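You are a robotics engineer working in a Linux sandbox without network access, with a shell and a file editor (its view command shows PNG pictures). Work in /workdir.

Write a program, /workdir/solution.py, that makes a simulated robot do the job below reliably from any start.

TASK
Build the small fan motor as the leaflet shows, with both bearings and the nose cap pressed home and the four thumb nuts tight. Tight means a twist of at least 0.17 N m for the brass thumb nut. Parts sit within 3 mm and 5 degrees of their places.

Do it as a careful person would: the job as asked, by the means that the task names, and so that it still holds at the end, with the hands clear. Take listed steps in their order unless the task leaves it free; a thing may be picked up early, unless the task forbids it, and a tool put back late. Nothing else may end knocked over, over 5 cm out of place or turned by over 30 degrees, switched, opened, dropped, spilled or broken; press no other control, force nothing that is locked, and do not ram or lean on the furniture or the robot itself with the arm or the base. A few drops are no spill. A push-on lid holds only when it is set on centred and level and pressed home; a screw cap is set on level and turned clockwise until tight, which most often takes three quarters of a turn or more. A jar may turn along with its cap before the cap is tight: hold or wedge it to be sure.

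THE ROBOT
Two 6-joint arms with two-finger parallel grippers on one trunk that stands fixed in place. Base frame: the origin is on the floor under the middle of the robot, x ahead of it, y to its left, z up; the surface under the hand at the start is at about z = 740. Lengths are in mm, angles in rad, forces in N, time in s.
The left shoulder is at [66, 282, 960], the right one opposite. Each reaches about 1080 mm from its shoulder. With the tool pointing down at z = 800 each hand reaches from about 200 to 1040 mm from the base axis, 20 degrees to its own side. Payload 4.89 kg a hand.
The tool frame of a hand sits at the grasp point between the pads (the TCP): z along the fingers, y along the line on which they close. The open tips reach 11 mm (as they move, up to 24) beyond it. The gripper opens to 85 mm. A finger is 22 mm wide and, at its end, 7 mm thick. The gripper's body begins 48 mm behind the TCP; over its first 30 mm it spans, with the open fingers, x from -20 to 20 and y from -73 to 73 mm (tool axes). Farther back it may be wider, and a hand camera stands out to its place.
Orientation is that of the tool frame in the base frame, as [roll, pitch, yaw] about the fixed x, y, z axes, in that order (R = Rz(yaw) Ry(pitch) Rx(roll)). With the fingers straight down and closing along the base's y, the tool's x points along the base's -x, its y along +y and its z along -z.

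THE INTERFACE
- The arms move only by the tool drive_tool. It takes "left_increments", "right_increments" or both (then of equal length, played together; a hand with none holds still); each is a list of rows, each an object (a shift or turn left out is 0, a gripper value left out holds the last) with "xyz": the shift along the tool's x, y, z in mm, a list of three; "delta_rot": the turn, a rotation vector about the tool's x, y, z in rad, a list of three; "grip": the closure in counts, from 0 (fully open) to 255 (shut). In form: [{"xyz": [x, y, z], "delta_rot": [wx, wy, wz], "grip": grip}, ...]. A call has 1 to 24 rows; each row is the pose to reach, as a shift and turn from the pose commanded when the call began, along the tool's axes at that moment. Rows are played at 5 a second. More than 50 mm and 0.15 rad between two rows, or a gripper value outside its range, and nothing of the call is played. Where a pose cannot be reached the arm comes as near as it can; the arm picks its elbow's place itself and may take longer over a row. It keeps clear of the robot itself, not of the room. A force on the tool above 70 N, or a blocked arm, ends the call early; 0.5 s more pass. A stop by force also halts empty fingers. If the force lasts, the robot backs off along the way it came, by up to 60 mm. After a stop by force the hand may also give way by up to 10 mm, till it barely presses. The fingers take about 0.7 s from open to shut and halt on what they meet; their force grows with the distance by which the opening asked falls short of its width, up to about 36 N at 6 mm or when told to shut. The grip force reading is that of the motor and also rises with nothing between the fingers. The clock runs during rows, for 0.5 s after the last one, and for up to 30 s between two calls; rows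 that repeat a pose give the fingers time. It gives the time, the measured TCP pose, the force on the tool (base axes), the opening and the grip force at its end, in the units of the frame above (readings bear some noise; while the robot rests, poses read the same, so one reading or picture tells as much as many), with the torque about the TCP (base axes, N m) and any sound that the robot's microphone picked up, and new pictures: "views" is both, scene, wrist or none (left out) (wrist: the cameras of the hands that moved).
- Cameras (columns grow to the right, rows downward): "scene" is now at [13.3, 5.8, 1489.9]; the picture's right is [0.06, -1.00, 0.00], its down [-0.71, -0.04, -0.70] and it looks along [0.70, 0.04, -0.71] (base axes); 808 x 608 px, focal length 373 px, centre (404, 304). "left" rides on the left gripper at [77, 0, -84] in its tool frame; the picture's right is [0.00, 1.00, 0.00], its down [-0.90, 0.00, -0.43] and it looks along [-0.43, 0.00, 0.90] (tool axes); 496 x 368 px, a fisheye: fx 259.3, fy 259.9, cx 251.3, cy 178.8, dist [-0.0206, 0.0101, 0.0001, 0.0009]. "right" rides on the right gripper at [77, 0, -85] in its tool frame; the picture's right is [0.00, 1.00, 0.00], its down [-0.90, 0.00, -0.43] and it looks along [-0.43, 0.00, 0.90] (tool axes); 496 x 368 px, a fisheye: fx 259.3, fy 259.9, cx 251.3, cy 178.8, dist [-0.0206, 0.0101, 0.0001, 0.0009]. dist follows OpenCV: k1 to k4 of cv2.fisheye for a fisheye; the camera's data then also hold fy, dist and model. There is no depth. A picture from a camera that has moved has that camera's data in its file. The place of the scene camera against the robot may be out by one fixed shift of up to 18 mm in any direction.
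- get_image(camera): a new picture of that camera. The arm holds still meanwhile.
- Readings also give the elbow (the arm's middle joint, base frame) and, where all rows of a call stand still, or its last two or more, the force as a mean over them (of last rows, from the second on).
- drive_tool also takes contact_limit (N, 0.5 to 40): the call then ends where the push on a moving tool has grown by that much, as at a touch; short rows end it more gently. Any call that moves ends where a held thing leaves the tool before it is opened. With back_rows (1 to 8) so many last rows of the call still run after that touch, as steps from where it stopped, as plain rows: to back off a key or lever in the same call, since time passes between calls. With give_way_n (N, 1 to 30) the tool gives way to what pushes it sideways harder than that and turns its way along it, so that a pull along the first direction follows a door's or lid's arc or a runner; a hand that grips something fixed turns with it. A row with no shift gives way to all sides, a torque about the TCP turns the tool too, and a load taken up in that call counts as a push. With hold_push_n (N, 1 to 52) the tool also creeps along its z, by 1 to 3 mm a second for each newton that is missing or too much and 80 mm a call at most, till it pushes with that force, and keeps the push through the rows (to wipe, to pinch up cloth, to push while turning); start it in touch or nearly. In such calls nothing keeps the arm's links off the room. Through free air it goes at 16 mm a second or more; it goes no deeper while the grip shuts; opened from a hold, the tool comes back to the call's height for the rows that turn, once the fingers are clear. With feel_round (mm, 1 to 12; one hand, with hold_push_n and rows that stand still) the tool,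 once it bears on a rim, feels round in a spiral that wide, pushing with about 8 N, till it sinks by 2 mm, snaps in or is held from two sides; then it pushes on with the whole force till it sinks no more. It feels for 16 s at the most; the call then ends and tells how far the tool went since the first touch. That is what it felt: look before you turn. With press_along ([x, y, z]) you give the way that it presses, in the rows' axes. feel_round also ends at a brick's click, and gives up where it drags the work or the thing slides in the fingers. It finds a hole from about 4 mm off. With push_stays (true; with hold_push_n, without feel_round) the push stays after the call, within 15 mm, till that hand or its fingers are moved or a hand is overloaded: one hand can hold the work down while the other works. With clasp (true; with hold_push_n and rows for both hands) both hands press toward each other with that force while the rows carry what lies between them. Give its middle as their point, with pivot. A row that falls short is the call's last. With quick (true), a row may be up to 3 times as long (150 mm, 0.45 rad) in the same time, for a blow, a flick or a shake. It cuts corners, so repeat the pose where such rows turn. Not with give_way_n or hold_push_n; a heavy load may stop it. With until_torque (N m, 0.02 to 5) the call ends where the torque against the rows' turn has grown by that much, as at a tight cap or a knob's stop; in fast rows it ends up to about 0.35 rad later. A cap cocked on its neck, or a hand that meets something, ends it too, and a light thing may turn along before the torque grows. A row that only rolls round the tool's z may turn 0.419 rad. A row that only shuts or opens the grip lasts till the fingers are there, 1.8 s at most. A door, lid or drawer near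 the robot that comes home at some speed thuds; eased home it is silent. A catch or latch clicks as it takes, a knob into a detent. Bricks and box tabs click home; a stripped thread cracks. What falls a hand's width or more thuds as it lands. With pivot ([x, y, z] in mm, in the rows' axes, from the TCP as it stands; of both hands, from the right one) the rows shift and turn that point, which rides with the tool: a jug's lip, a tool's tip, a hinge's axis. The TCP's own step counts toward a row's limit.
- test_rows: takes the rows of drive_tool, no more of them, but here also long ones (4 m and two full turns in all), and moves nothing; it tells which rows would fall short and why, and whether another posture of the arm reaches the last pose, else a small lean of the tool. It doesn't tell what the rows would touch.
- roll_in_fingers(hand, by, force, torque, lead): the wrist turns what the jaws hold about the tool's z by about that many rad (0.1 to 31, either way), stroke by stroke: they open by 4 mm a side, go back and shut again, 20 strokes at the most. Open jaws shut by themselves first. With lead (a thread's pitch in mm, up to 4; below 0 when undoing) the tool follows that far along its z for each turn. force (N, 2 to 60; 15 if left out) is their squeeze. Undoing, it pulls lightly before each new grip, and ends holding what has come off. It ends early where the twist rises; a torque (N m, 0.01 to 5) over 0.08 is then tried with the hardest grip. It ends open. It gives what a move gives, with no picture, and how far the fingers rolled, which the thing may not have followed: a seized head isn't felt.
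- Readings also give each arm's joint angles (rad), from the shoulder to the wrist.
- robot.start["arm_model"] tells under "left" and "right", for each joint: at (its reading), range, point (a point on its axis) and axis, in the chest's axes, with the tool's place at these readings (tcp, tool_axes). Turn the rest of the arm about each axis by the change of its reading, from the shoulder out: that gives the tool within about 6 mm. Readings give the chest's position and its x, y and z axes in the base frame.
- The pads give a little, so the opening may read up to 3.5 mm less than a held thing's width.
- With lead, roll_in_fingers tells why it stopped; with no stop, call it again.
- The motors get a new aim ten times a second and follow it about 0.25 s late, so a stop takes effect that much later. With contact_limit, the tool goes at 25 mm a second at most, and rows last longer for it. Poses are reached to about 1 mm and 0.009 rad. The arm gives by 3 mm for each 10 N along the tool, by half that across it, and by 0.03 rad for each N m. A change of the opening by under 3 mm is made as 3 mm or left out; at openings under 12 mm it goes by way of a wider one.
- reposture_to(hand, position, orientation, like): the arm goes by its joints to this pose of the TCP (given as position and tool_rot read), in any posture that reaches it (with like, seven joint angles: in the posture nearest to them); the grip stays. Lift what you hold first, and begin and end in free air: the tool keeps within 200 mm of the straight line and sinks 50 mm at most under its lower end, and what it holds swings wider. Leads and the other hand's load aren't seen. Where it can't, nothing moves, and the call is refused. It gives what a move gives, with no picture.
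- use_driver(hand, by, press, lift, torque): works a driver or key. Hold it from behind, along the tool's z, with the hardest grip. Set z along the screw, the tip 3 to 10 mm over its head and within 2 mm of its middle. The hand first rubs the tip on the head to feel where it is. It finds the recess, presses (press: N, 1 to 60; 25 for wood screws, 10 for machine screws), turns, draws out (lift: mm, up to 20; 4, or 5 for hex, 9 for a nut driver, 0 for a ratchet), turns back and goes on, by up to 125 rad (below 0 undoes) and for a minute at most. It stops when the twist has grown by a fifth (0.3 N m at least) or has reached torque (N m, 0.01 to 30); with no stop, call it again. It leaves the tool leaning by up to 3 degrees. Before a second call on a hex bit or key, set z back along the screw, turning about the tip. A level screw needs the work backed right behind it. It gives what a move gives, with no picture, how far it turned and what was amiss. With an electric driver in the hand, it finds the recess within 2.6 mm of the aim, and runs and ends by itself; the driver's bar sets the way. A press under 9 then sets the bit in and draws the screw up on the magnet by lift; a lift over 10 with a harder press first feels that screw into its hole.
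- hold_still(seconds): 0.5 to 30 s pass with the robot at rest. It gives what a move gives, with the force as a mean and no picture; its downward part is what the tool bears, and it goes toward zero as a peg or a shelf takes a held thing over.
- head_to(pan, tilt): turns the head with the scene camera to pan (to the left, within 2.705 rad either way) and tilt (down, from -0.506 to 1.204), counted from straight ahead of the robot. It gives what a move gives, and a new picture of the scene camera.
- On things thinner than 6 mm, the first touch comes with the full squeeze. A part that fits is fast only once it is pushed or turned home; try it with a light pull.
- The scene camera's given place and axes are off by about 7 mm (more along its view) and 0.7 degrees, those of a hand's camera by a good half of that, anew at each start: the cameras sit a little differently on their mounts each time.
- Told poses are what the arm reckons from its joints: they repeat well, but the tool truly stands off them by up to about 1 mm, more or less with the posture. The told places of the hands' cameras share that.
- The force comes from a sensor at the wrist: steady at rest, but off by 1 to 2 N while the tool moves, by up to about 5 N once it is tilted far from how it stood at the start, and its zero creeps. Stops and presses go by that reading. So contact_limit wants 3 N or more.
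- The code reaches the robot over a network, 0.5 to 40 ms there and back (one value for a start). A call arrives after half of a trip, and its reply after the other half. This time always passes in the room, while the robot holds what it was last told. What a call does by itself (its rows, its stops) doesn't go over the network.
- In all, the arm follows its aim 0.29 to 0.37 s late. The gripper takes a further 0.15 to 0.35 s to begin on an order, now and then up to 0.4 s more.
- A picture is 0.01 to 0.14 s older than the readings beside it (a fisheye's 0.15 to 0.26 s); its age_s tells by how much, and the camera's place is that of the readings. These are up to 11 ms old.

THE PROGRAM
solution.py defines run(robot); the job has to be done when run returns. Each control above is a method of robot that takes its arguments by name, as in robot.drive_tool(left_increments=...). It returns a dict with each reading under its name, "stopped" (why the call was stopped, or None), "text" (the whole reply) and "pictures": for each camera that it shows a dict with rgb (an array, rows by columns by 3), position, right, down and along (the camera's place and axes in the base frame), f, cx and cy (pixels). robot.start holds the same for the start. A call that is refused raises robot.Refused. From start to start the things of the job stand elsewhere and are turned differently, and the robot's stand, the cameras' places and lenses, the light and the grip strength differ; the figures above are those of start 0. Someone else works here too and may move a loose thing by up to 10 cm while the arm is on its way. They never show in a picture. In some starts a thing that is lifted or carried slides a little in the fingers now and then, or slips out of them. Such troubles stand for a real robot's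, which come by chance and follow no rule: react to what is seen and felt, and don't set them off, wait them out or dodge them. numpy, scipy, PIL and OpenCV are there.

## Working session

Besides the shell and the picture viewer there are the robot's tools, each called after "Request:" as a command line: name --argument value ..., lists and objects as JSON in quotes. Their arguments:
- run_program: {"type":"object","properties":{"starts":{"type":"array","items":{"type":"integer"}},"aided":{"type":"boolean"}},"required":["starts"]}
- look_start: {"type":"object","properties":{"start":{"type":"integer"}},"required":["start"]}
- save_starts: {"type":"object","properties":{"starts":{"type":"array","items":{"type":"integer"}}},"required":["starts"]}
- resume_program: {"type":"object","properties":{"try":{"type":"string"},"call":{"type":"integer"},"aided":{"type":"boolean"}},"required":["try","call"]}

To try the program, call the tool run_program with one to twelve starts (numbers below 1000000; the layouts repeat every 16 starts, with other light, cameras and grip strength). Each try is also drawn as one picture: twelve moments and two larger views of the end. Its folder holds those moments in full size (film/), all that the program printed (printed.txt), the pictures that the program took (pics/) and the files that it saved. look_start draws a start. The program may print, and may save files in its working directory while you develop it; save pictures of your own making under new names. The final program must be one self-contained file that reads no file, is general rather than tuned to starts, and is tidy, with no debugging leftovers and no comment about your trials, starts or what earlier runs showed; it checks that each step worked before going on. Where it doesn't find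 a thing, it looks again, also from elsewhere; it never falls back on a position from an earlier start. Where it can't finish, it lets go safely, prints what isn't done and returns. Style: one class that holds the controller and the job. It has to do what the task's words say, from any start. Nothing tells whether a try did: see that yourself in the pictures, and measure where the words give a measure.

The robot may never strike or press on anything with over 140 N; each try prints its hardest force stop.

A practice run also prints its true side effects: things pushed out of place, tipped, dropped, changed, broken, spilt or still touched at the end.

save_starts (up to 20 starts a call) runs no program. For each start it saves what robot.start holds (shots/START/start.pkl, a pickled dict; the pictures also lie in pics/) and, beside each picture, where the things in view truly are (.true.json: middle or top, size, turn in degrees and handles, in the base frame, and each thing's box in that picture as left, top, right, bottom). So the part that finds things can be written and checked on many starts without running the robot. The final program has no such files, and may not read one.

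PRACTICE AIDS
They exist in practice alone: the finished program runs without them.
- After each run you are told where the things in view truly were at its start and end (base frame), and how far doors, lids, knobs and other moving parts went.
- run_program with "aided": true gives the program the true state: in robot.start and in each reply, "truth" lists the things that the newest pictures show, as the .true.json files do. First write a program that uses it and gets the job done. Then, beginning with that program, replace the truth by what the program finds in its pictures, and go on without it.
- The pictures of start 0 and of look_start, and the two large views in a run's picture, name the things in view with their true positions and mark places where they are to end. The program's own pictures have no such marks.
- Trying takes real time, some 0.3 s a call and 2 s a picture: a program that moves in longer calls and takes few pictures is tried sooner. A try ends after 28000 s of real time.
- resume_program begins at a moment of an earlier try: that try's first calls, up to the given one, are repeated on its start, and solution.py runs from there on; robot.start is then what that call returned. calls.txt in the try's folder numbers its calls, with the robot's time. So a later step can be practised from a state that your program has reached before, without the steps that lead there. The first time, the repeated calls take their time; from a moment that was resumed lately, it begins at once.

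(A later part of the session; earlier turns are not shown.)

```bash
cd /workdir; cat src/c_shapes.py src/d_parts.py
```

```text
class Shape:
    """A turned body (a closed profile of radius and height), a chamfered slab and circles drawn on them.

    slab is (half length, half width, chamfer, bottom, top); a mark is (x, y, radius, height, side it faces).
    """

    def __init__(self, profile, slab=None, marks=(), spacing=2.2, crease=0.5, tint=None):
        self.profile = np.array(profile, float)
        self.slab, self.marks, self.spacing, self.crease, self.tint = slab, marks, spacing, crease, tint
        self.height = max(self.profile[:, 1].max(), slab[4] if slab else 0)
        self.radius = self.profile[:, 0].max()
        self.reach = np.hypot(*slab[:2]) - 0.7 * slab[2] if slab else self.radius
        self.solid = np.zeros((int(4 * self.height) + 3, int(4 * self.radius) + 3), np.uint8)
        cv2.fillPoly(self.solid, [(4 * self.profile + [0, 1]).round().astype(np.int32)], 1)
        self.solid = cv2.erode(self.solid, np.ones((5, 5)))

    def contains(self, points):
        x, y, z = np.moveaxis(points, -1, 0)
        rho = np.hypot(x, y)
        rows, columns = self.solid.shape
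        inside = self.solid[np.clip(4 * z + 1, 0, rows - 1).astype(int), np.minimum(4 * rho, columns - 1).astype(int)] > 0
        if self.slab:
            length, width, chamfer, bottom, top = self.slab
            inside |= ((abs(x) < length - 0.5) & (abs(y) < width - 0.5) & (z > bottom + 0.5) & (z < top - 0.5)
                       & (abs(x) + abs(y) < length + width - chamfer - 0.7) & (rho > self.profile[:, 0].min()))
        return inside

    def ring(self, radius, z, phase=0.0, x=0.0, y=0.0):
        count = int(np.clip(2 * np.pi * radius / self.spacing, 10, 48))
        angle = phase + (np.arange(count) + 0.5) * 2 * np.pi / count
        out = np.stack([np.cos(angle), np.sin(angle), np.zeros(count)], axis=1)
        return radius * out + [x, y, z], out @ QUARTER * (2 * np.pi * radius / count), out

    def line(self, start, end, weight):
        count = int(np.clip(np.linalg.norm(end - start) / self.spacing, 1, 28))
        step = (end - start) / count
        return start + (np.arange(count)[:, None] + 0.5) * step, np.tile(step, (count, 1)), np.full(count, weight)

    def turned_edges(self, eye):
        distance, phase = np.hypot(*eye[:2]) + 1e-6, np.arctan2(eye[1], eye[0])
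        runs = np.roll(self.profile, -1, axis=0) - self.profile
        normals = unit(runs[:, ::-1] * [1, -1])
        for i, (radius, z) in enumerate(self.profile):
            if radius == 0:
                continue
            points, steps, out = self.ring(radius, z, phase)
            facing = [n[0] * (out @ eye - radius) + n[1] * (eye[2] - z) > 0 for n in (normals[i - 1], normals[i])]
            crease = self.crease * (normals[i - 1] @ normals[i] < 0.5)
            rim = 1.0 if normals[i - 1] @ runs[i] < 0 else 0.0
            yield points, steps, np.where(facing[0] != facing[1], rim, facing[0] * crease)
            if normals[i, 0] > 0.1:
                cosine = (radius - normals[i, 1] / normals[i, 0] * (eye[2] - z)) / distance
                for angle in phase + np.arccos(cosine) * np.array([-1, 1]) if abs(cosine) < 1 else ():
                    spoke = np.array([[np.cos(angle), np.sin(angle), 0], UP])
                    yield self.line(self.profile[i] @ spoke, (self.profile[i] + runs[i]) @ spoke, 1.0)

    def slab_edges(self, eye):
        length, width, chamfer, bottom, top = self.slab
        corner = np.array([[length, width - chamfer, 0], [length - chamfer, width, 0]])
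        around = np.vstack([corner, corner[::-1] * [-1, 1, 1], -corner, corner[::-1] * [1, -1, 1]])
        for start, end in zip(around, np.roll(around, -1, axis=0)):
            side = (eye - start) @ ((start - end) @ QUARTER) > 0
            for z, face in ((top, eye[2] > top), (bottom, eye[2] < bottom)):
                yield self.line(start + UP * z, end + UP * z, 1.0 if side != face else self.crease * side)

    def outline(self, eye):
        """Points, steps along the edge and weights of the edges seen from eye, in the shape's own frame."""
        pieces = [*self.turned_edges(eye), *(self.slab_edges(eye) if self.slab else ())]
        for x, y, radius, z, side in self.marks:
            points, steps, _ = self.ring(radius, z, 0.0, x, y)
            pieces.append((points, steps, np.full(len(points), float(side * (eye[2] - z) > 0))))
        points, steps, weights = (np.concatenate(column) for column in zip(*pieces))
        points, steps, weights = points[weights > 0], steps[weights > 0], weights[weights > 0]
        depths = np.geomspace(1.0, max(self.height, 2 * self.radius), 14)[:, None, None]
        seen = ~self.contains(points + depths * unit(eye - points)).any(axis=0)
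        return points[seen], steps[seen], weights[seen]


def place(shape, middle, axes=np.eye(3)):
    """A shape at a pose; axes[:, 2] runs from its foot to its top."""
    return SimpleNamespace(shape=shape, middle=np.array(middle, float), axes=axes)


def to_base(thing, points):
    return thing.middle + (points - UP * thing.shape.height / 2) @ thing.axes.T


def to_own(thing, points):
    return (points - thing.middle) @ thing.axes + UP * thing.shape.height / 2


def seen_edges(thing, view):
    """The thing's outline in a view: points, pixels, normals to the right of its way, and weights."""
    points, steps, weights = thing.shape.outline(to_own(thing, view.origin))
    points = to_base(thing, points)
    pixels = project(view, points)
    along = project(view, points + steps @ thing.axes.T / 10) - pixels
    weights = weights * np.minimum(10 * np.linalg.norm(along, axis=1) / 2, 1) * sample(view.free, pixels)
    return points, pixels, unit(along[:, ::-1] * [-1, 1]), weights


def find_edges(view, pixels, normals, reach, tint=None):
    """The nearest strong edge along each normal, as an offset in pixels and a weight."""
    steps = np.arange(-reach - 1, reach + 1.01, 0.5)
    places = pixels[:, None] + steps[:, None] * normals[:, None]
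    colours = sample(view.rgb, places)
    slope = (colours[:, 2:] - colours[:, :-2]) / (colours.mean(axis=(1, 2)) + 25)[:, None, None]
    if tint is None:
        slope = np.hypot(slope.mean(axis=2), 2 * slope.std(axis=2))
    else:
        slope = np.abs(slope @ tint)
    steps, rows = steps[1:-1], np.arange(len(pixels))
    peak = (slope[:, 1:-1] >= slope[:, 2:]) & (slope[:, 1:-1] >= slope[:, :-2])
    merit = peak * slope[:, 1:-1] * np.exp(-0.7 * (steps[1:-1] / reach) ** 2)
    best = merit.argmax(axis=1) + 1
    before, top, after = (slope[rows, best + k] for k in (-1, 0, 1))
    offset = steps[best] + 0.25 * np.clip((after - before) / (2 * top - before - after + 1e-6), -1, 1)
    weight = np.clip(top / 0.08, 0, 1) * (merit.max(axis=1) > 0) * sample(view.free, places).min(axis=1)
    return offset, weight


def pixel_rates(view, points, pixels):
    """How the pixels move for each millimetre that the points move: (3, points, 2)."""
    return (project(view, points + 0.01 * np.eye(3)[:, None]) - pixels) / 0.01


def fit(thing, views, slack, reaches=(3, 2, 2), mount_slack=0.0):
    """Moves the thing until its outline lies on the pictures' edges; returns the share of it that does.

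    slack is a 6 x n matrix of the shifts and turns that it may make. With mount_slack the views'
    common camera mount is fitted as well.
    """
    slack = block_diag(slack, mount_slack * np.eye(6))
    gone, share = np.zeros(slack.shape[1]), 0.0
    for reach in reaches:
        rows, misses, weights, wanted = [], [], [], 0.0
        for view in views:
            points, pixels, normals, seen = seen_edges(thing, view)
            if seen.sum() < 3:
                continue
            offset, weight = find_edges(view, pixels, normals, reach, thing.shape.tint)
            rate = (pixel_rates(view, points, pixels) * normals).sum(axis=2).T
            rows.append(np.hstack([rate, np.cross(points - thing.middle, rate), -rate @ view.axes,
                                   np.cross(rate, points - view.origin) @ view.axes / 200]) @ slack)
            misses.append(offset)
            weights.append(weight * seen)
            wanted += seen.sum()
        if not rows:
            return 0.0
        rows, misses, weights = np.vstack(rows), np.concatenate(misses), np.concatenate(weights)
        step = np.zeros(len(gone))
        for scale in reach / np.array([1, 2, 3, 3, 3]):
            trust = weights / (1 + ((misses - rows @ step) / scale) ** 2)
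            step = np.linalg.solve(rows.T @ (rows * trust[:, None]) + np.eye(len(step)), rows.T @ (misses * trust) - gone)
        gone, change = gone + step, slack @ step
        thing.middle, thing.axes = thing.middle + change[:3], turn(change[3:6]) @ thing.axes
        for view in views if mount_slack else ():
            remount(view, view.mount + change[6:])
        share = (weights * (np.abs(misses - rows @ step) < 0.8)).sum() / wanted
    return share


def support(thing, views, shifts=np.zeros((1, 3))):
    """For each shift of the thing, how well the pictures' edges run along its outline, and that outline's length."""
    total, length = np.zeros(len(shifts)), 0.0
    for view in views:
        points, pixels, normals, weights = seen_edges(thing, view)
        if weights.sum() < 3:
            continue
        x, y = normals.T
        grain = sample(view.grain, pixels + np.tensordot(shifts, pixel_rates(view, points, pixels), 1))
        total += grain.reshape(len(shifts), -1) @ (np.stack([x * x - y * y, 2 * x * y], axis=1) * weights[:, None]).ravel()
        length += weights.sum()
    return total, length


def kind(colour, shape, width, tip, two_ended=False, turns=0):
    """width is that between the fingers and tip their ends' height over the foot; turns is its symmetry."""
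    return SimpleNamespace(colour=colour, shape=shape, width=width, tip=tip, two_ended=two_ended, turns=turns)


def sleeve(radius, height, *circles):
    marks = [(0, 0, r, z, side) for r in circles for z, side in ((0, -1), (height, 1))]
    return Shape([(0, 0), (radius, 0), (radius, height), (0, height)], marks=marks)


def holes(x, y, radius, z):
    return [(a, b, radius, z, 1) for a, b in ((x, y), (-y, x), (-x, -y), (y, -x))]


NUT = Shape([(0, 0), (6, 0), (6, 11), (10.1, 11), (10.1, 23.4), (9.5, 24), (0, 24)],
            marks=[(0, 0, 3.3, 0, -1), (0, 0, 3.1, 24, 1)])
CAP = Shape([(0, 0), (11, 0), (11, 15), (9.8, 19), (7, 21.7), (3.5, 22.8), (0, 23)], marks=[(0, 0, 5.2, 0, -1)])
ROTOR = Shape([(0, 0), (5, 0), (5, 9), (6.8, 9), (6.8, 11), (18, 11), (18, 14), (20.3, 14), (20.3, 34), (18, 34),
               (18, 36.8), (6.8, 36.8), (6.8, 71), (4.9, 71), (4.9, 126.5), (0, 126.5)], spacing=3)
STATOR = Shape([(21.4, 10.5), (23, 10.5), (23, 5), (26, 0), (31, 0), (34.5, 5), (34.5, 32), (33, 35.5), (29, 37),
                (25, 35.5), (23, 32), (23, 26.5), (21.4, 26.5)], (39.7, 39.7, 5.9, 10.5, 26.5), holes(31, 31, 3.5, 26.5), 3.5)
PLATE = Shape([(8.2, 0), (18.8, 0), (18.8, 17.7), (15.7, 17.7), (15.7, 11), (8.2, 11)], (39.7, 39.7, 5.8, 0, 6),
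              holes(31, 31, 3.5, 6) + holes(28, 0, 5.5, 6), 3.5)
FAN_HUB = Shape([(0, 0), (1, 0), (1, 22), (0, 22)], marks=[(0, 0, 5.4, 22, 1), (0, 0, 15.8, 22, 1)])
KINDS = {
    "bearing": kind("orange", sleeve(14.8, 9, 5.5, 7.75, 12.37), 30, 3, True),
    "short spacer": kind("black", sleeve(6.4, 22, 3.5), 13, 10, True),
    "long spacer": kind("steel", sleeve(6.3, 28, 3.6), 13, 14, True),
    "collar": kind("brass", sleeve(8.7, 14, 5.6), 17.8, 4, True),
    "nut": kind("brass", NUT, 20.7, 14),
    "cap": kind("black", CAP, 22, 5),
    "rotor": kind("steel", ROTOR, 10, 95),
    "stator": kind("copper", STATOR, 80, 11, True, 4),
    "plate": kind("steel", PLATE, 80, 1, False, 4),
    "fan": kind("blue", FAN_HUB, 32, 15, False, 5),
}
GREEN = np.array([1.0, -1.0, 0.0])
BASE = Shape([(0, 0), (0, 10)], (59.6, 59.6, 0, 5.4, 10), spacing=4, crease=0, tint=GREEN)
BARE_BASE = Shape(BASE.profile, BASE.slab, [(0, 0, 19.2, 22.7, 1), (0, 0, 15.05, 22.7, 1)], 4, 0, GREEN)
BOARD = Shape([(0, 0), (0, 12)], (155, 390, 0, 0, 12), spacing=10, crease=1)
```

```bash
cd /workdir; cat src/e_find.py; cat dev/ctl2.py
```

```text
def tones(rgb):
    """Logarithms of brightness, red over green and green over blue."""
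    red, green, blue = np.moveaxis(np.log(rgb + 8), -1, 0)
    return np.stack([green, red - green, green - blue], axis=-1)


def oddness(view):
    """How far each pixel's colour is from that of its surroundings."""
    around = cv2.medianBlur(view.rgb.astype(np.uint8), 45).astype(np.float32)
    return np.linalg.norm((tones(view.rgb) - tones(around)) * np.float32([1, 3, 2]), axis=2)


def gather(views, images, points, slant=0.9):
    """What each view's image shows at the points; NaN where it doesn't see them, or only at a slant."""
    layers = []
    for view, image in zip(views, images):
        pixels = project(view, points)
        layer = sample(image, pixels)
        layer[(sample(view.free, pixels) < 1) | (unit(view.origin - points)[..., 2] < np.cos(slant))] = np.nan
        layers.append(layer)
    return np.array(layers)


def ranked(layers, share):
    """The value that this share of the seeing layers lies under; zero where fewer than two see."""
    count = np.isfinite(layers).sum(axis=0)
    index = np.maximum(np.ceil(share * count).astype(int) - 1, 0)
    return np.where(count > 1, np.take_along_axis(np.sort(layers, axis=0), index[None], 0)[0], 0).astype(np.float32)


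def grid(centre, half, step, z=0.0):
    x, y = np.meshgrid(*(c + np.arange(-(h // step), h // step + 1) * step for c, h in zip(centre, half)), indexing="ij")
    return np.stack([x, y, np.full_like(x, z, dtype=float)], axis=-1)


def ground(board, points):
    """The height of the board or the table under the points."""
    on_board = (np.abs(to_own(board, points)[..., :2]) < board.shape.slab[:2]).all(axis=-1)
    return np.where(on_board, BOARD_Z, TABLE_Z)


def tilt_of(thing):
    return np.arccos(np.clip(thing.axes[2, 2], -1, 1))


def low_point(thing):
    """How far the thing reaches below its middle."""
    shape, (x, y, z) = thing.shape, thing.axes[2]
    radius, height = shape.profile.T
    depth = (radius * np.hypot(x, y) + (shape.height / 2 - height) * z).max()
    if shape.slab:
        depth = max(depth, shape.slab[0] * (abs(x) + abs(y)) + (shape.height / 2 - shape.slab[3]) * z)
    return depth


def edge_ways(board, xy, margin):
    """Outward directions of the board's edges that pass within the margin of xy."""
    own = to_own(board, np.r_[xy[:2], 0.0])[:2]
    beyond = np.abs(own) - board.shape.slab[:2]
    return [board.axes[:, k] * np.sign(own[k]) for k in (0, 1) if abs(beyond[k]) < margin and beyond[1 - k] < margin]


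def attitudes(name, board, xy):
    """The ways in which this kind may rest at xy, as axes and whether it leans on the board's edge."""
    part = KINDS[name]
    spins = np.arange(0, np.pi / 2, 0.1) if part.shape.slab else [0.0]
    large = part.turns > 0
    found = [(turn(UP * spin), False) for spin in spins]
    if not large:
        count = 12 if part.two_ended else 24
        found += [(turn(UP * k * np.pi / 12) @ turn([0, np.pi / 2, 0]), False) for k in range(count)]
        found += [] if part.two_ended else [(TOOL_DOWN, False)]
    for way in edge_ways(board, xy, part.shape.reach + 8):
        tilts = [0.2] if large else [0.3, 0.6, 0.9, 2.0] + ([] if part.two_ended else [-1.15, -2.8, -2.4])
        found += [(turn(np.cross(UP, way) * tilt) @ turn(UP * spin), True) for tilt in tilts for spin in spins]
    return found


def nearest_views(views, point, count):
    """The views that show the point from nearest by."""
    showing = [view for view in views if sample(view.free, project(view, point[None]))[0] == 1]
    return sorted(showing, key=lambda view: np.linalg.norm(view.origin - point))[:count]


def settle(thing, views, board):
    """Refines a pose; a thing that turns out to stand straight is set flat on the ground."""
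    fit(thing, views, np.diag([2, 2, 1.5, 0.1, 0.1, 0.1]))
    if np.sin(tilt_of(thing)) < (0.08 if thing.shape.slab else 0.2):
        thing.axes = turn(np.cross(thing.axes[:, 2], UP) * np.sign(thing.axes[2, 2])) @ thing.axes
        thing.middle[2] = ground(board, thing.middle) + thing.shape.height / 2
        return fit(thing, views, np.diag([2, 2, 0, 0, 0, 0.1]), (2, 2))
    return fit(thing, views, np.diag([1, 1, 1, 0.1, 0.1, 0.1]), (2, 2))


def match(name, xy, span, views, board):
    """The best pose of this kind within span of xy, with its merit."""
    shape = KINDS[name].shape
    shifts = grid((0, 0), (span, span), 1.25).reshape(-1, 3)
    level = ground(board, np.r_[xy[:2], 0.0])
    steps = UP * (ground(board, shifts + np.r_[xy[:2], 0.0]) - level)[:, None]
    trials = []
    for axes, leaning in attitudes(name, board, xy):
        thing = place(shape, [xy[0], xy[1], TABLE_Z if leaning else level], axes)
        thing.middle[2] += low_point(thing)
        moves = shifts if leaning else shifts + steps
        total, length = support(thing, views, moves)
        thing.middle += moves[total.argmax()]
        thing.merit = total.max() / (length + 20)
        trials.append(thing)
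    trials = sorted(trials, key=lambda thing: -thing.merit)[:2]
    for thing in trials:
        thing.share = settle(thing, views, board)
        total, thing.length = support(thing, views)
        thing.name, thing.merit = name, total[0] / (thing.length + 20)
    return max(trials, key=lambda thing: thing.merit)


def colour_of(thing, views):
    """The thing's tones against those of the board."""
    shape = thing.shape
    rings = [shape.ring(0.72 * shape.radius, z * shape.height)[0] for z in (0.55, 0.7, 0.85)]
    points = to_base(thing, np.vstack(rings))
    return np.median(np.vstack([tones(sample(view.rgb, project(view, points))) - view.wood for view in views]), axis=0)
import pickle,time
np.set_printoptions(suppress=True,linewidth=200,precision=1)
def tip_depth(w):
    return 24 - 0.92*(57.15-np.sqrt(57.15**2-(w/2-4.85)**2))
def base_outline(pose,view,b3):
    c=np.array([pose[0],pose[1],0]); P=[];T=[];S=[]
    for k in range(4):
        out,along,_=turn(UP*(pose[2]+k*np.pi/2)).T
        z=757.4 if (view.told_origin-b3)@out>60 else 762
        P.append(c+out*59.6+np.linspace(-54,54,28)[:,None]*along+UP*z); T.append(np.tile(along*4,(28,1))); S+=[1]*28
    for r,s in ((19.2,-1),(15.05,1)):
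        p,t=circle(c+UP*774.7,r,32); P.append(p);T.append(t);S+=[s]*32
    S=np.array(S)
    return np.vstack(P),np.vstack(T),np.ones(len(S)),-S[:,None]*np.array([1.,-1,0])
class Ctl:
    def __init__(self, robot, model=None):
        self.robot = robot; self.state = robot.start; self.model = model or robot.start['arm_model']
        self.chest = np.array([0.1,0.1,959.9]); self.log=[]; self.truth={}
        self.aim={h:self.pose(h) for h in HANDS}; self.mount={}; self.base={}; self.f=open('log.txt','w'); self.n=0
    def say(self,*a): print(*a,file=self.f,flush=True)
    def pose(self, hand):
        return np.array(self.state[hand+'_position']), Rotation.from_euler('xyz', self.state[hand+'_tool_rot']).as_matrix()
    def reachable(self, hand, p, R):
        q = solve_joints(self.model[hand], np.asarray(p)-self.chest, R)
        if q is None: return False
        lo,hi = np.transpose(self.model[hand]['range'])
        return q[3]>0.3 and abs(q[5]-np.pi/2)<1.25 and (np.delete((q>lo+0.12)&(q<hi-0.12),2)).all()
    def path(self, hand, goals, step=45):
        p0,R0 = self.aim[hand]; out=[]
        for p,R in goals:
            p=np.asarray(p,float)
            y0,y1 = yaw_of(R0), yaw_of(R)
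            t0,t1 = rotvec(turn(-UP*y0)@R0@TOOL_DOWN), rotvec(turn(-UP*y1)@R@TOOL_DOWN)
            n = int(max(1,np.ceil(np.linalg.norm(p-p0)/step), np.ceil((abs(y1-y0)+np.linalg.norm(t1-t0))/0.14)))
            for s in np.arange(1,n+1)/n:
                out.append((p0+(p-p0)*s, turn(UP*(y0+(y1-y0)*s))@turn(t0+(t1-t0)*s)@TOOL_DOWN))
            p0,R0=p,R
        return out
    def note(self,r):
        self.state={**self.state,**r}; self.n+=1
        for t in r.get('truth',[]): self.truth[(t['name'],tuple(t['centre']))]=t
    def play(self, paths, opening=None, hold=0, views=None, **kw):
        n = max(map(len,paths.values()))+hold
        paths = {h:v+[v[-1]]*(n-len(v)) for h,v in paths.items()}
        calls=-(-n//24); size=-(-n//calls)
        grip={} if opening is None else dict(grip=int(round(255-3*opening)))
        for i in range(0,n,size):
            a={}
            for h,v in paths.items():
                p0,R0=self.aim[h]
                a[h+'_increments']=[dict(xyz=(R0.T@(p-p0)).tolist(),delta_rot=rotvec(R0.T@R).tolist(),**grip) for p,R in v[i:i+size]]
                self.aim[h]=v[i:i+size][-1]
            if views and i+size>=n: a['views']=views
            self.note(self.robot.drive_tool(**a,**kw))
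            if self.state['stopped'] or 'hold_push_n' in kw or 'give_way_n' in kw:
                for h in paths: self.aim[h]=self.pose(h)
                break
        return self.state
    def move(self, hand, *goals, step=45, **kw):
        return self.play({hand:self.path(hand,goals,step)},**kw)
    def shift(self,hand,d,**kw):
        p,R=self.aim[hand]; return self.move(hand,(p+d,R),**kw)
    def err(self,hand,p,R):
        q,Q=self.pose(hand); return np.r_[q-p,rotvec(Q@R.T)*1000].round(1)
    def tell(self,tag,h,text=False):
        r=self.state
        self.say(self.n,tag,h,'p',self.pose(h)[0],'off aim',self.err(h,*self.aim[h]),'F',np.array(r[h+'_ft_force']),'M',np.array(r[h+'_moment'])*100,'w',r[h+'_opening'],r[h+'_finger_force'],r['stopped'])
        if text: self.say('   TEXT',r['text'][:600].replace('\n',' | '))
    def pull(self,h,p,R):
        p=np.array(p,float); d=unit(np.array([60,SIDE[h]*420,p[2]])-p)
        for _ in range(40):
            if self.reachable(h,p,R): return p
            p=p+d*8
    def park(self,h):
        q,R=self.aim[h]
        self.move(h,(self.pull(h,[q[0],q[1],max(q[2],940)],R),R),([520,SIDE[h]*480,980],tool_axes(0)))
    def calibrate(self,h,b):
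        vs=[]
        for yaw,z,off in ((0,980,30),(-2.2,925,10),(-1.1,925,10),(0,915,0),(1.1,925,10),(2.2,925,10)):
            R=tool_axes(yaw); p=self.pull(h,np.array([b[0],b[1],z])-R@np.array([20+off,0,0]),R)
            self.move(h,(p,R),hold=2,views='wrist'); vs.append(make_view(self.state['pictures'][h]))
            if len(vs)==1:
                im=vs[0].rgb+4; m=(np.log(im[...,1]/np.maximum(im[...,0],im[...,2]))>0.1).astype(np.uint8)
                n,lab,st,ce=cv2.connectedComponentsWithStats(cv2.morphologyEx(m,cv2.MORPH_CLOSE,np.ones((5,5))))
                P=on_level(vs[0],np.argwhere(lab==1+np.argmax(st[1:,4]))[:,::-1],762)
                b=np.r_[np.mean(np.percentile(P[:,:2],[2,98],axis=0),0),762]
        def ol(x,v):
            remount(v,x[3:9]); return base_outline(x[:3],v,b)
        def ol0(x,v):
            p,t,w,s=ol(x,v); w[112:]=0; return p,t,w,s
        x,q=fit_edges(vs,ol0,[*b[:2],0]+[0]*6,[30,30,.2]+[3]*3+[1.2]*3,(24,16,8,4))
        x,q=fit_edges(vs,ol,x,[30,30,.2]+[3]*3+[1.2]*3,(3,2,2))
        self.mount[h]=x[3:]; self.base[h]=x[:3]; self.say('cal',h,x.round(2).tolist(),q)
        return b
def scene_base(pic):
    im = cv2.GaussianBlur(pic['rgb'].astype(np.float32),(0,0),1.0)+4
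    g = np.log(im[...,1]/np.maximum(im[...,0],im[...,2]))
    m = cv2.morphologyEx((g>0.12).astype(np.uint8),cv2.MORPH_CLOSE,np.ones((5,5)))
    n,lab,st,ce = cv2.connectedComponentsWithStats(m)
    k = 1+np.argmax(st[1:,4]); u,v = ce[k]
    r = pic['along']+pic['right']*(u-pic['cx'])/pic['f']+pic['down']*(v-pic['cy'])/pic['f']
    return pic['position']+r*(760-pic['position'][2])/r[2]
class Exp(Ctl):
    SAFE=945
    def over(self,h,p,R,**kw):
        q,Q=self.aim[h]
        self.move(h,(self.pull(h,[q[0],q[1],max(q[2],self.SAFE)],Q),Q),(self.pull(h,[p[0],p[1],max(p[2],self.SAFE)],R),R),**kw)
        self.move(h,(p,R),hold=2)
        self.aim[h]=self.pose(h) if np.abs(self.err(h,p,R)[:3]).max()>1.2 else self.aim[h]
    def pick(self,h,foot,tip,width,yaw=0,gap=16,squeeze=None):
        R=tool_axes(yaw); p=np.array(foot,float)+UP*(tip+tip_depth(width))
        self.over(h,p+UP*30,R,opening=min(85,width+gap))
        self.move(h,(p,R),step=12,hold=2,views='wrist'); self.tell('at part',h)
        self.shift(h,0,opening=0 if squeeze is None else width-squeeze,hold=1); self.tell('shut',h)
        q,Q=self.pose(h); off=Q.T@(np.array(foot)-q); off[1]=0
        self.shift(h,UP*30,step=15,hold=2,views='wrist'); self.tell('lifted',h)
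        return off
    def put(self,h,foot,off,yaw=0,above=10,depth=30,limit=4):
        R=tool_axes(yaw); p=np.array(foot,float)-R@off
        self.over(h,p+UP*(above+10),R)
        self.move(h,(p+UP*above,R),hold=2,views='wrist'); self.tell('above',h)
        e=self.pose(h)[0]-(p+UP*above); e[2]=0
        self.move(h,(p-e-UP*depth,R),step=3,contact_limit=limit,views='wrist'); self.tell('touch',h,True)
        self.say('   foot at',self.pose(h)[0]+R@off, 'wanted',np.array(foot))
    def foot(self,h,off):
        p,R=self.pose(h); return p+R@off
    def release(self,h,width,gap=10,up=40):
        self.shift(h,0,opening=min(85,width+gap),hold=1); self.tell('open',h)
        self.shift(h,UP*up,step=20,hold=2,views='wrist'); self.tell('up',h); self.aim[h]=self.pose(h)
    def named(self,name):
        return [t for t in self.truth.values() if name in t['name']]
    def stud(self,h,k):
        x,y,a=self.base[h]; return np.array([x,y,0])+turn(UP*(a+k*np.pi/2))@[31,31,0]

    def take(self,h,name,near,tip,width,square=False,**kw):
        t=dict(centre=list(near),foot_top_z=[near[2]],yaw=0)
        for _ in range(4):
            yaw=wrap(np.radians(t['yaw']),np.pi/2) if square else 0
            foot=np.array([*t['centre'][:2],t['foot_top_z'][0]],float)
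            self.over(h,foot+UP*(max(tip,20)+50),tool_axes(yaw),opening=85 if square else width+20); self.shift(h,0,hold=4)
            self.note(self.robot.get_image(camera=h))
            c=[u for u in self.state['truth'] if name in u['name'] and u.get('foot_top_z',[999])[0]<760]
            if not c: break
            t=min(c,key=lambda u:np.hypot(*(u['centre'][:2]-foot[:2])))
            d=np.hypot(*(t['centre'][:2]-foot[:2]))
            if d>110: t=dict(centre=list(near),foot_top_z=[near[2]],yaw=0); break
            if d<2 and (_ or not square): break
            self.say('moved',name,d)
        yaw=wrap(np.radians(t['yaw']),np.pi/2) if square else 0
        foot=np.array([*t['centre'][:2],t['foot_top_z'][0]],float)
        S=self.SAFE; self.SAFE=0
        off=self.pick(h,foot,tip,width,yaw,**kw); self.SAFE=S
        return off
```

```bash
cd /workdir; cat dev/data.py dev/t2.py dev/t3.py dev/t4.py dev/t5.py dev/t6.py; cat dev/e6.py dev/e7.py dev/e8.py; cat mont.py tr.py; ls; ls runs
```

```text
import pickle,glob,time,json,sys
for _f in sorted(glob.glob('/workdir/src/[a-e]_*.py')): exec(compile(open(_f).read(),_f,'exec'))
np.set_printoptions(suppress=True,linewidth=200,precision=2)
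STARTS=[16,19,21,23,24,25,26,27,28,29,30,31]
M=pickle.load(open('/workdir/dev/mounts.pkl','rb'))
def load(s): return pickle.load(open(f'/workdir/runs/005_start{s}/data.pkl','rb'))

def views_of(s,d,tag,hands=HANDS):
    out=[]
    for l in d['log']:
        if l['tag']==tag:
            for h,p in l['pics'].items():
                if h in hands:
                    v=make_view(p,M[str(s),h][3:]); r=l['r']; v.thing=l.get('thing')
                    mask_hand(v,np.array(r[h+'_position']),Rotation.from_euler('xyz',r[h+'_tool_rot']).as_matrix(),r[h+'_opening']); out.append(v)
    return out
def png(view,scale=1):
    return cv2.resize(view.rgb[...,::-1].clip(0,255).astype(np.uint8),None,fx=scale,fy=scale,interpolation=cv2.INTER_CUBIC)
from data import *
NAMES={'short spacer':'short spacer','long spacer':'long spacer','shaft collar':'collar','sealed bearing':'bearing','brass thumb nut':'nut','wound stator':'stator','motor front plate':'plate','cage rotor':'rotor','blue fan':'fan'}
def draw(thing,v,h=None,sz=220):
    pts,px,nm,w=seen_edges(thing,v); c=project(v,thing.middle)
    h=h or int(max(20,np.abs(px-c).max()*1.2)); k=sz/(2*h)
    A=np.array([[k,0,sz/2-k*c[0]],[0,k,sz/2-k*c[1]]]); im=cv2.warpAffine((v.rgb[...,::-1]*1.3).clip(0,255).astype(np.uint8),A,(sz,sz),flags=cv2.INTER_CUBIC)
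    for p,ww in zip(px,w):
        if ww>0.05: cv2.circle(im,tuple(((A[:,:2]@p+A[:,2])*8).astype(int).tolist()),6,(0,255,0) if ww>0.55 else (255,255,0),-1,cv2.LINE_AA,3)
    return im
if __name__=='__main__':
    d=load(25); V=views_of(25,d,'close'); out=[]; done=set()
    for i in range(0,len(V),3):
        t=V[i].thing; n=NAMES[t['name']]
        if t['tilt']==0 and n not in done:
            done.add(n); sh=KINDS[n].shape
            th=place(sh,[*t['centre'][:2],t['foot_top_z'][0]+sh.height/2],turn(UP*np.radians(t['yaw'])))
            t0=time.time(); q=fit(th,V[i:i+3],np.diag([3,3,1,.001,.001,.05]),(5,3,2,2)); s,L=support(th,V[i:i+3])
            print(n,th.middle-t['centre'],round(q,2),s/L,round(L),round(time.time()-t0,3))
            out.append(np.vstack([draw(th,v) for v in V[i:i+3]]))
    cv2.imwrite('../m0.png',np.hstack(out))
from data import *
from t2 import NAMES
def board_of(s,V):
    b=M[str(s),'left'][:2]; board=place(BOARD,[b[0]-10,b[1],746]); q=fit(board,V,np.diag([20,20,0,0,0,.05]),(12,6,3,2)); return board,q
if __name__=='__main__':
  out=[]; C={}
  for s in STARTS:
    d=load(s); V=views_of(s,d,'survey'); b=M[str(s),'left'][:2]; board,q=board_of(s,V); t0=time.time()
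    P=grid(b,(240,520),2.)[::-1,::-1]; P[...,2]=ground(board,P)+8
    L=gather(V,[oddness(v) for v in V],P); m=ranked(L,0.35)
    cnt=np.isfinite(L).sum(0)
    print(s,board.middle[:2]-b,rotvec(board.axes)[2].round(3),round(q,2),round(time.time()-t0,1))
    im=cv2.cvtColor((np.sqrt(m)*220).clip(0,255).astype(np.uint8),cv2.COLOR_GRAY2BGR); im[cnt<3,0]=160
    for t in d['things']:
        cv2.circle(im,(int((b[1]+520-t['centre'][1])/2),int((b[0]+240-t['centre'][0])/2)),11,(0,255,0),1)
    out.append(im)
  cv2.imwrite('../m0.png',np.vstack([np.hstack(out[i:i+3]) for i in range(0,12,3)]))
from data import *
from t2 import NAMES,draw
from t3 import board_of
from scipy.ndimage import maximum_filter
SMALL=['bearing','short spacer','long spacer','collar','nut','cap']
def setwood(V,board):
    P=grid(board.middle,(140,370),10.,BOARD_Z)
    for m in {tuple(v.mount) for v in V}:
        W=[v for v in V if tuple(v.mount)==m]
        w=np.nanmedian(gather(W,[tones(v.rgb) for v in W],P,0.7).reshape(-1,3),axis=0)
        for v in W: v.wood=w
if __name__=='__main__':
  R=[]
  for s in STARTS[int(sys.argv[1])::2]:
    d=load(s); V=views_of(s,d,'survey'); b=M[str(s),'left'][:2]; board,q=board_of(s,V); t0=time.time(); setwood(V,board)
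    P=grid(b,(220,500),2.); P[...,2]=ground(board,P)+8
    m=ranked(gather(V,[oddness(v) for v in V],P),0.35)
    g=cv2.GaussianBlur(m,(0,0),1.8)-cv2.medianBlur((m*100).clip(0,255).astype(np.uint8),25)/100
    pk=(g==maximum_filter(g,9))&(g>0.07)
    big=[t for t in d['things'] if NAMES[t['name']] not in SMALL]
    n=0
    for p,gv in zip(P[pk],g[pk]):
        if abs(p[:2]-b).max()<68 or any(np.hypot(*(p[:2]-t['centre'][:2]))<(25 if 'rotor' in t['name'] else 62) for t in big): continue
        W=nearest_views(V,p,4)
        if len(W)<2: continue
        n+=1
        res={k:match(k,p,8 if k=='bearing' else 6,W,board) for k in SMALL}
        tr=[t for t in d['things'] if np.hypot(*(p[:2]-t['centre'][:2]))<16]
        for t in res.values(): t.col=colour_of(t,W); t.shape=None
        R.append(dict(s=s,p=p,g=gv,res=res,truth=tr[0] if tr else None,nv=len(W),rel=p[:2]-b))
    print(s,n,round(time.time()-t0),flush=True)
  pickle.dump(R,open(f'R{sys.argv[1]}.pkl','wb'))
from data import *
from t2 import NAMES
R=pickle.load(open('R0.pkl','rb'))+pickle.load(open('R1.pkl','rb'))
from collections import defaultdict
S=defaultdict(list); seen={}
for r in R:
    if r['truth']:
        k=(r['s'],tuple(r['truth']['centre'])); n=NAMES[r['truth']['name']]
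        if n in r['res'] and (k not in seen or r['res'][n].merit>seen[k]['res'][n].merit): seen[k]=r
for s in STARTS:
    for t in load(s)['things']:
        if NAMES[t['name']] in R[0]['res'] and (s,tuple(t['centre'])) not in seen: print('MISSED',s,t['name'],t['centre'],t['tilt'])
for r in seen.values():
    t=r['truth']; n=NAMES[t['name']]; me=r['res'][n]; other=max((v for k,v in r['res'].items() if k!=n),key=lambda v:v.merit)
    e=np.linalg.norm(me.middle-t['centre']); ti=np.degrees(tilt_of(me))
    S[n].append([r['g'],me.merit,me.share,*me.col])
    if other.merit>me.merit-0.03 or e>2.5 or abs(min(ti,180-ti)-min(t['tilt'],180-t['tilt']))>8 or me.merit<0.5:
        print(r['s'],n,r['rel'].round(),'tilt',t['tilt'],round(ti),'e %.1f'%e,'m %.2f sh %.2f'%(me.merit,me.share),'|',other.name,'%.2f %.2f'%(other.merit,other.share),round(np.degrees(tilt_of(other))),me.col)
for n,v in S.items(): print(n,len(v),'min',np.min(v,0),'med',np.median(v,0),'max',np.max(v,0))
U=[(max(r['res'].values(),key=lambda v:v.merit),r) for r in R if not r['truth']]
print(np.histogram([u.merit for u,r in U],np.arange(0,1,.1))[0],np.histogram([r['g'] for u,r in U],np.arange(0.05,.5,.05))[0])
for u,r in sorted(U,key=lambda x:-x[0].merit)[:75]: print(r['s'],u.name,(u.middle[:2]-r['p'][:2]+r['rel']).round(),round(np.degrees(tilt_of(u))),'%.2f %.2f g%.2f'%(u.merit,u.share,r['g']),u.col)
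from data import *
from t2 import NAMES,draw
from t3 import board_of
from t4 import setwood
out=[]
for s in STARTS:
    d=load(s); V=views_of(s,d,'survey'); C=views_of(s,d,'close'); board,q=board_of(s,V); setwood(V+C,board)
    for i in range(0,len(C),3):
        t=C[i].thing; n=NAMES[t['name']]
        if t['tilt'] and not (n=='bearing' and s>23) and not(n=='short spacer' and s>21):
            W=C[i:i+3]; m=match(n,np.array(t['centre'])+[1,-2,0],8,W,board)
            print(s,n,t['tilt'],t['yaw'],round(np.degrees(tilt_of(m))),m.middle-t['centre'],'%.2f %.2f'%(m.merit,m.share),colour_of(m,W))
            out.append(np.vstack([draw(m,v,h=None if n=='plate' else 45,sz=160) for v in W]))
cv2.imwrite('../m0.png',np.hstack(out))
def run(robot):
    c=Exp(robot,MODEL)
    c.mount={'right':np.array([2.18, -0.97, -3.71, -2.19, 1.28, -0.37]),'left':np.array([-3.55, 0.12, 2.18, 0.2, -0.58, -1.02])}
    c.base={'right':np.array([659.3,-19.8,0]),'left':np.array([659.7,-20.0,0])}
    h='left'; B=np.r_[c.base[h][:2],0]
    off=c.take(h,'stator',[540,156,752],10,80,True)
    c.put(h,B+UP*850,off,above=8,depth=75)
    c.release(h,80,up=60)
    c.SAFE=990
    off=c.take(h,'rotor',[703,145,752],127-32,10,gap=20)
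    c.SAFE=1000
    c.put(h,B+UP*825,off,above=5,depth=65)
    c.release(h,10,gap=20,up=50)
    c.SAFE=950
    c.park(h)
    h='right'; B=np.r_[c.base[h][:2],0]
    for k,t in enumerate(([625,-292,752],[766,-44,752],[590,-422,740],[646,-398,752])):
        off=c.take(h,'long',t,12,13)
        c.put(h,c.stud(h,k)+UP*854,off,above=5,depth=40)
        c.release(h,13,up=60)
    off=c.take(h,'plate',[522,-238,752],1,80,True)
    c.put(h,B+UP*900,off,above=5,depth=70)
    c.release(h,80,up=60)
    c.park(h)
    h='left'; B=np.r_[c.base[h][:2],0]
    off=c.take(h,'bearing',[648,438,740],3,30)
    c.put(h,B+UP*897,off,above=5,depth=55)
    c.release(h,30,up=10)
    c.shift(h,0,opening=14,hold=3); c.tell('narrow',h)
    c.shift(h,-UP*25,step=3,contact_limit=4); c.tell('fist touch',h)
    for f in (10,20,30,40):
        c.shift(h,0,hold=7,hold_push_n=f); c.tell('push %d'%f,h)
    c.shift(h,UP*10,hold=2,views='wrist'); c.aim[h]=c.pose(h)
    c.park(h)
    c.note(robot.get_image(camera='scene'))
    for t in c.state['truth']: c.say(t['name'],t['centre'],t['foot_top_z'],t['tilt'])
    c.say('calls',c.n)
    h='right'; B=np.r_[c.base[h][:2],0]
    for k,t,tq in ((2,[721,-292,752],0.2),(3,[766,-92,752],0.25),(1,[521,-382,752],0.3)):
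        off=c.take(h,'nut',t,14,21)
        c.put(h,c.stud(h,k)+UP*854,off,above=5,depth=20)
        c.say('calls',c.n)
        for i in range(2):
            c.note(robot.roll_in_fingers(hand=h,by=30 if i==0 else 3,force=15,torque=tq,lead=1.0)); c.aim[h]=c.pose(h); c.tell('roll',h)
            c.say([l for l in c.state['text'].split('\n') if not l.startswith(('left','right','chest','head'))])
            c.note(robot.get_image(camera=h))
            for t in c.state['truth']:
                if 'nut' in t['name'] and t['centre'][2]>800: c.say(t['name'],t['centre'],t['foot_top_z'],t['tilt'],t['yaw'])
        c.shift(h,UP*60,hold=1); c.aim[h]=c.pose(h)
    c.park(h); c.say('calls',c.n)
    h='left'; B=np.r_[c.base[h][:2],0]
    off=c.take(h,'collar',[672,306,752],5,17.5)
    c.put(h,B+UP*897,off,above=5,depth=55)
    c.release(h,17.5,up=60); c.park(h)
    h='right'; B=np.r_[c.base[h][:2],0]
    c.say('calls',c.n)
    off=c.take(h,'fan',[720,-189,752],15,32)
    c.put(h,B+UP*897,off,above=5,depth=55)
    c.release(h,32,up=60)
    off=c.take(h,'cap',[670,-330,752],5,20)
    c.put(h,B+UP*897,off,above=5,depth=25)
    c.release(h,20,up=30)
    c.shift(h,0,opening=0,hold=3); c.tell('narrow',h)
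    c.shift(h,-UP*25,step=3,contact_limit=4); c.tell('fist touch',h)
    for f in (10,15,20,25,30,40):
        c.shift(h,0,hold=7,hold_push_n=f); c.tell('push %d'%f,h)
    c.shift(h,UP*30,hold=2,views='wrist'); c.aim[h]=c.pose(h)
    c.park(h)
    c.note(robot.get_image(camera='scene'))
    for t in c.state['truth']: c.say(t['name'],t['centre'],t['foot_top_z'],t['tilt'])
def run(robot):
    c=Exp(robot,MODEL)
    c.mount={'right':np.array([2.18, -0.97, -3.71, -2.19, 1.28, -0.37]),'left':np.array([-3.55, 0.12, 2.18, 0.2, -0.58, -1.02])}
    c.base={'right':np.array([659.3,-19.8,0]),'left':np.array([659.7,-20.0,0])}
    c.SAFE=950
    h='right'; B=np.r_[c.base[h][:2],0]
    for k,t,tq in ((2,[721,-292,752],0.2),(3,[766,-92,752],0.25),(1,[521,-382,752],0.3)):
        off=c.take(h,'nut',t,14,21)
        c.put(h,c.stud(h,k)+UP*854,off,above=5,depth=20)
        c.say('calls',c.n)
        for i in range(2):
            c.note(robot.roll_in_fingers(hand=h,by=30 if i==0 else 3,force=15,torque=tq,lead=1.0)); c.aim[h]=c.pose(h); c.tell('roll',h)
            c.say([l for l in c.state['text'].split('\n') if not l.startswith(('left','right','chest','head'))])
            c.note(robot.get_image(camera=h))
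            for t in c.state['truth']:
                if 'nut' in t['name'] and t['centre'][2]>800: c.say(t['name'],t['centre'],t['foot_top_z'],t['tilt'],t['yaw'])
        c.shift(h,UP*60,hold=1); c.aim[h]=c.pose(h)
    c.park(h); c.say('calls',c.n)
    h='left'; B=np.r_[c.base[h][:2],0]
    off=c.take(h,'collar',[672,306,752],5,17.5)
    c.put(h,B+UP*897,off,above=5,depth=55)
    c.release(h,17.5,up=60); c.park(h)
    h='right'; B=np.r_[c.base[h][:2],0]
    c.say('calls',c.n)
    off=c.take(h,'fan',[720,-189,752],15,32)
    c.put(h,B+UP*897,off,above=5,depth=55)
    c.release(h,32,up=60)
    off=c.take(h,'cap',[670,-330,752],5,20)
    c.put(h,B+UP*897,off,above=5,depth=25)
    c.release(h,20,up=30)
    c.shift(h,0,opening=0,hold=3); c.tell('narrow',h)
    c.shift(h,-UP*25,step=3,contact_limit=4); c.tell('fist touch',h)
    for f in (10,15,20,25,30,40):
        c.shift(h,0,hold=7,hold_push_n=f); c.tell('push %d'%f,h)
    c.shift(h,UP*30,hold=2,views='wrist'); c.aim[h]=c.pose(h)
    c.park(h)
    c.note(robot.get_image(camera='scene'))
    for t in c.state['truth']: c.say({k:v for k,v in t.items() if k!='box'})
def run(robot):
    c=Exp(robot,MODEL); c.SAFE=950
    c.base={'right':np.array([659.3,-19.8,0]),'left':np.array([659.7,-20.0,0])}
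    h='right'
    def brief(): c.say([l for l in c.state['text'].split('\n') if not l.startswith(('left','right','chest','head'))])
    def nuts(f):
        c.note(robot.get_image(camera=h)); out=[t for t in c.state['truth'] if 'nut' in t['name'] and f(t)]
        for t in out: c.say(t['name'],t['centre'],t['foot_top_z'],t['tilt'],t['yaw'])
        return out
    for i in range(3):
        c.note(robot.roll_in_fingers(hand=h,by=30,force=15,torque=0.22,lead=1.0)); c.aim[h]=c.pose(h); c.tell('roll',h); brief()
        nuts(lambda t:t['centre'][2]>800)
        if c.state['stopped']: break
    p,R=c.pose(h); c.move(h,(p,tool_axes(1.0)),hold=1)
    c.shift(h,0,opening=0,hold=3); c.tell('grip',h)
    for k in range(6):
        p,R=c.aim[h]; c.move(h,(p,R@turn([0,0,0.02])),hold=2); c.tell('twist',h)
        if abs(c.state[h+'_moment'][2])>0.26: break
    c.shift(h,0,opening=32,hold=2); c.tell('open',h); nuts(lambda t:t['centre'][2]>800)
    c.shift(h,UP*70,hold=1); c.aim[h]=c.pose(h)
    # flip
    c.SAFE=900
    ctr=np.array([698,-451,740+6.5]); 
    def grip_pose(point,R,w,clear=1.0,floor=740):
        lean=np.arccos(-R[2,2]); tip=point+R[:,2]*max(0,(point[2]-floor-clear-11*np.sin(lean))/np.cos(lean))
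        tip[2]=max(tip[2],floor+clear+11*np.sin(lean))
        return tip-R[:,2]*tip_depth(w)
    R=tool_axes(0,0.52); p=grip_pose(ctr,R,21)
    c.over(h,p-R[:,2]*50,R,opening=40); c.move(h,(p,R),step=10,hold=2,views='wrist'); c.tell('at',h)
    c.shift(h,0,opening=0,hold=2); c.tell('shut',h)
    off=R.T@(ctr-c.pose(h)[0]); off[1]=0
    c.shift(h,UP*70,hold=1,views='wrist')
    R2=tool_axes(0,0.52-np.pi/2); spot=np.array([600,-330,752+10.5]); p2=spot-R2@off
    c.say('reach',c.reachable(h,p2,R2),solve_joints(MODEL[h],p2-c.chest,R2))
    c.move(h,(p2+UP*70,R2),hold=2,views='both'); c.tell('over',h); nuts(lambda t:t['centre'][1]<-300)
    c.move(h,(p2+UP*10,R2),hold=2); c.move(h,(p2-UP*4,R2),step=2,contact_limit=3,views='both'); c.tell('down',h); c.say(c.foot(h,off))
    c.shift(h,0,opening=40,hold=3,views='wrist'); c.shift(h,UP*60,hold=2,views='wrist'); nuts(lambda t:t['centre'][1]<-300)
    c.move(h,([600,-330,880],tool_axes(0)),hold=2,views='wrist'); nuts(lambda t:t['centre'][1]<-300)
import cv2,glob,sys,numpy as np,os
# usage: mont.py out cols scale crop(x0,y0,x1,y1|-) files...
out,cols,sc,crop=sys.argv[1],int(sys.argv[2]),float(sys.argv[3]),sys.argv[4]
ims=[]
for f in sys.argv[5:]:
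    im=cv2.imread(f)
    if crop!='-':
        x0,y0,x1,y1=map(int,crop.split(',')); im=im[y0:y1,x0:x1]
    im=cv2.resize(im,None,fx=sc,fy=sc,interpolation=cv2.INTER_CUBIC if sc>=1 else cv2.INTER_AREA)
    cv2.putText(im,os.path.basename(f)[:-4],(3,14),0,0.5,(0,255,255),1)
    ims.append(im)
H=max(i.shape[0] for i in ims);W=max(i.shape[1] for i in ims)
ims=[cv2.copyMakeBorder(i,0,H-i.shape[0],0,W-i.shape[1],0) for i in ims]
while len(ims)%cols: ims.append(np.zeros_like(ims[0]))
cv2.imwrite(out,np.vstack([np.hstack(ims[i:i+cols]) for i in range(0,len(ims),cols)]))
import json,sys,glob
for s in range(16):
    seen={}
    for c in ['scene','left','right']:
        d=json.load(open(f'shots/{s}/pics/000_{c}.true.json'))
        for t in d['things']:
            seen[(t['name'],tuple(t['centre']))]=t
        ks=[k for k in d if k not in('things','time_s')]
        if ks: print(ks)
    print('== start',s,len(seen))
    if s in map(int,sys.argv[1:]):
        for k in sorted(seen):
            t=seen[k]; print('  ',t['name'],t['centre'],t['size'],t['yaw'],t['tilt'],t['foot_top_z'],{a:b for a,b in t.items() if a not in('name','centre','size','yaw','tilt','foot_top_z','box')})
dev
m0.png
m1.png
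mont.py
pics
runs
shots
solution.py
src
start0
tr.py
002_start3
003_start3
004_start0
004_start3
004_start5
004_start7
005_start16
005_start19
005_start21
005_start23
005_start24
005_start25
005_start26
005_start27
005_start28
005_start29
005_start30
005_start31
006_start1
007_start1
008_start1
009_start1
010_start1
011_start1
```

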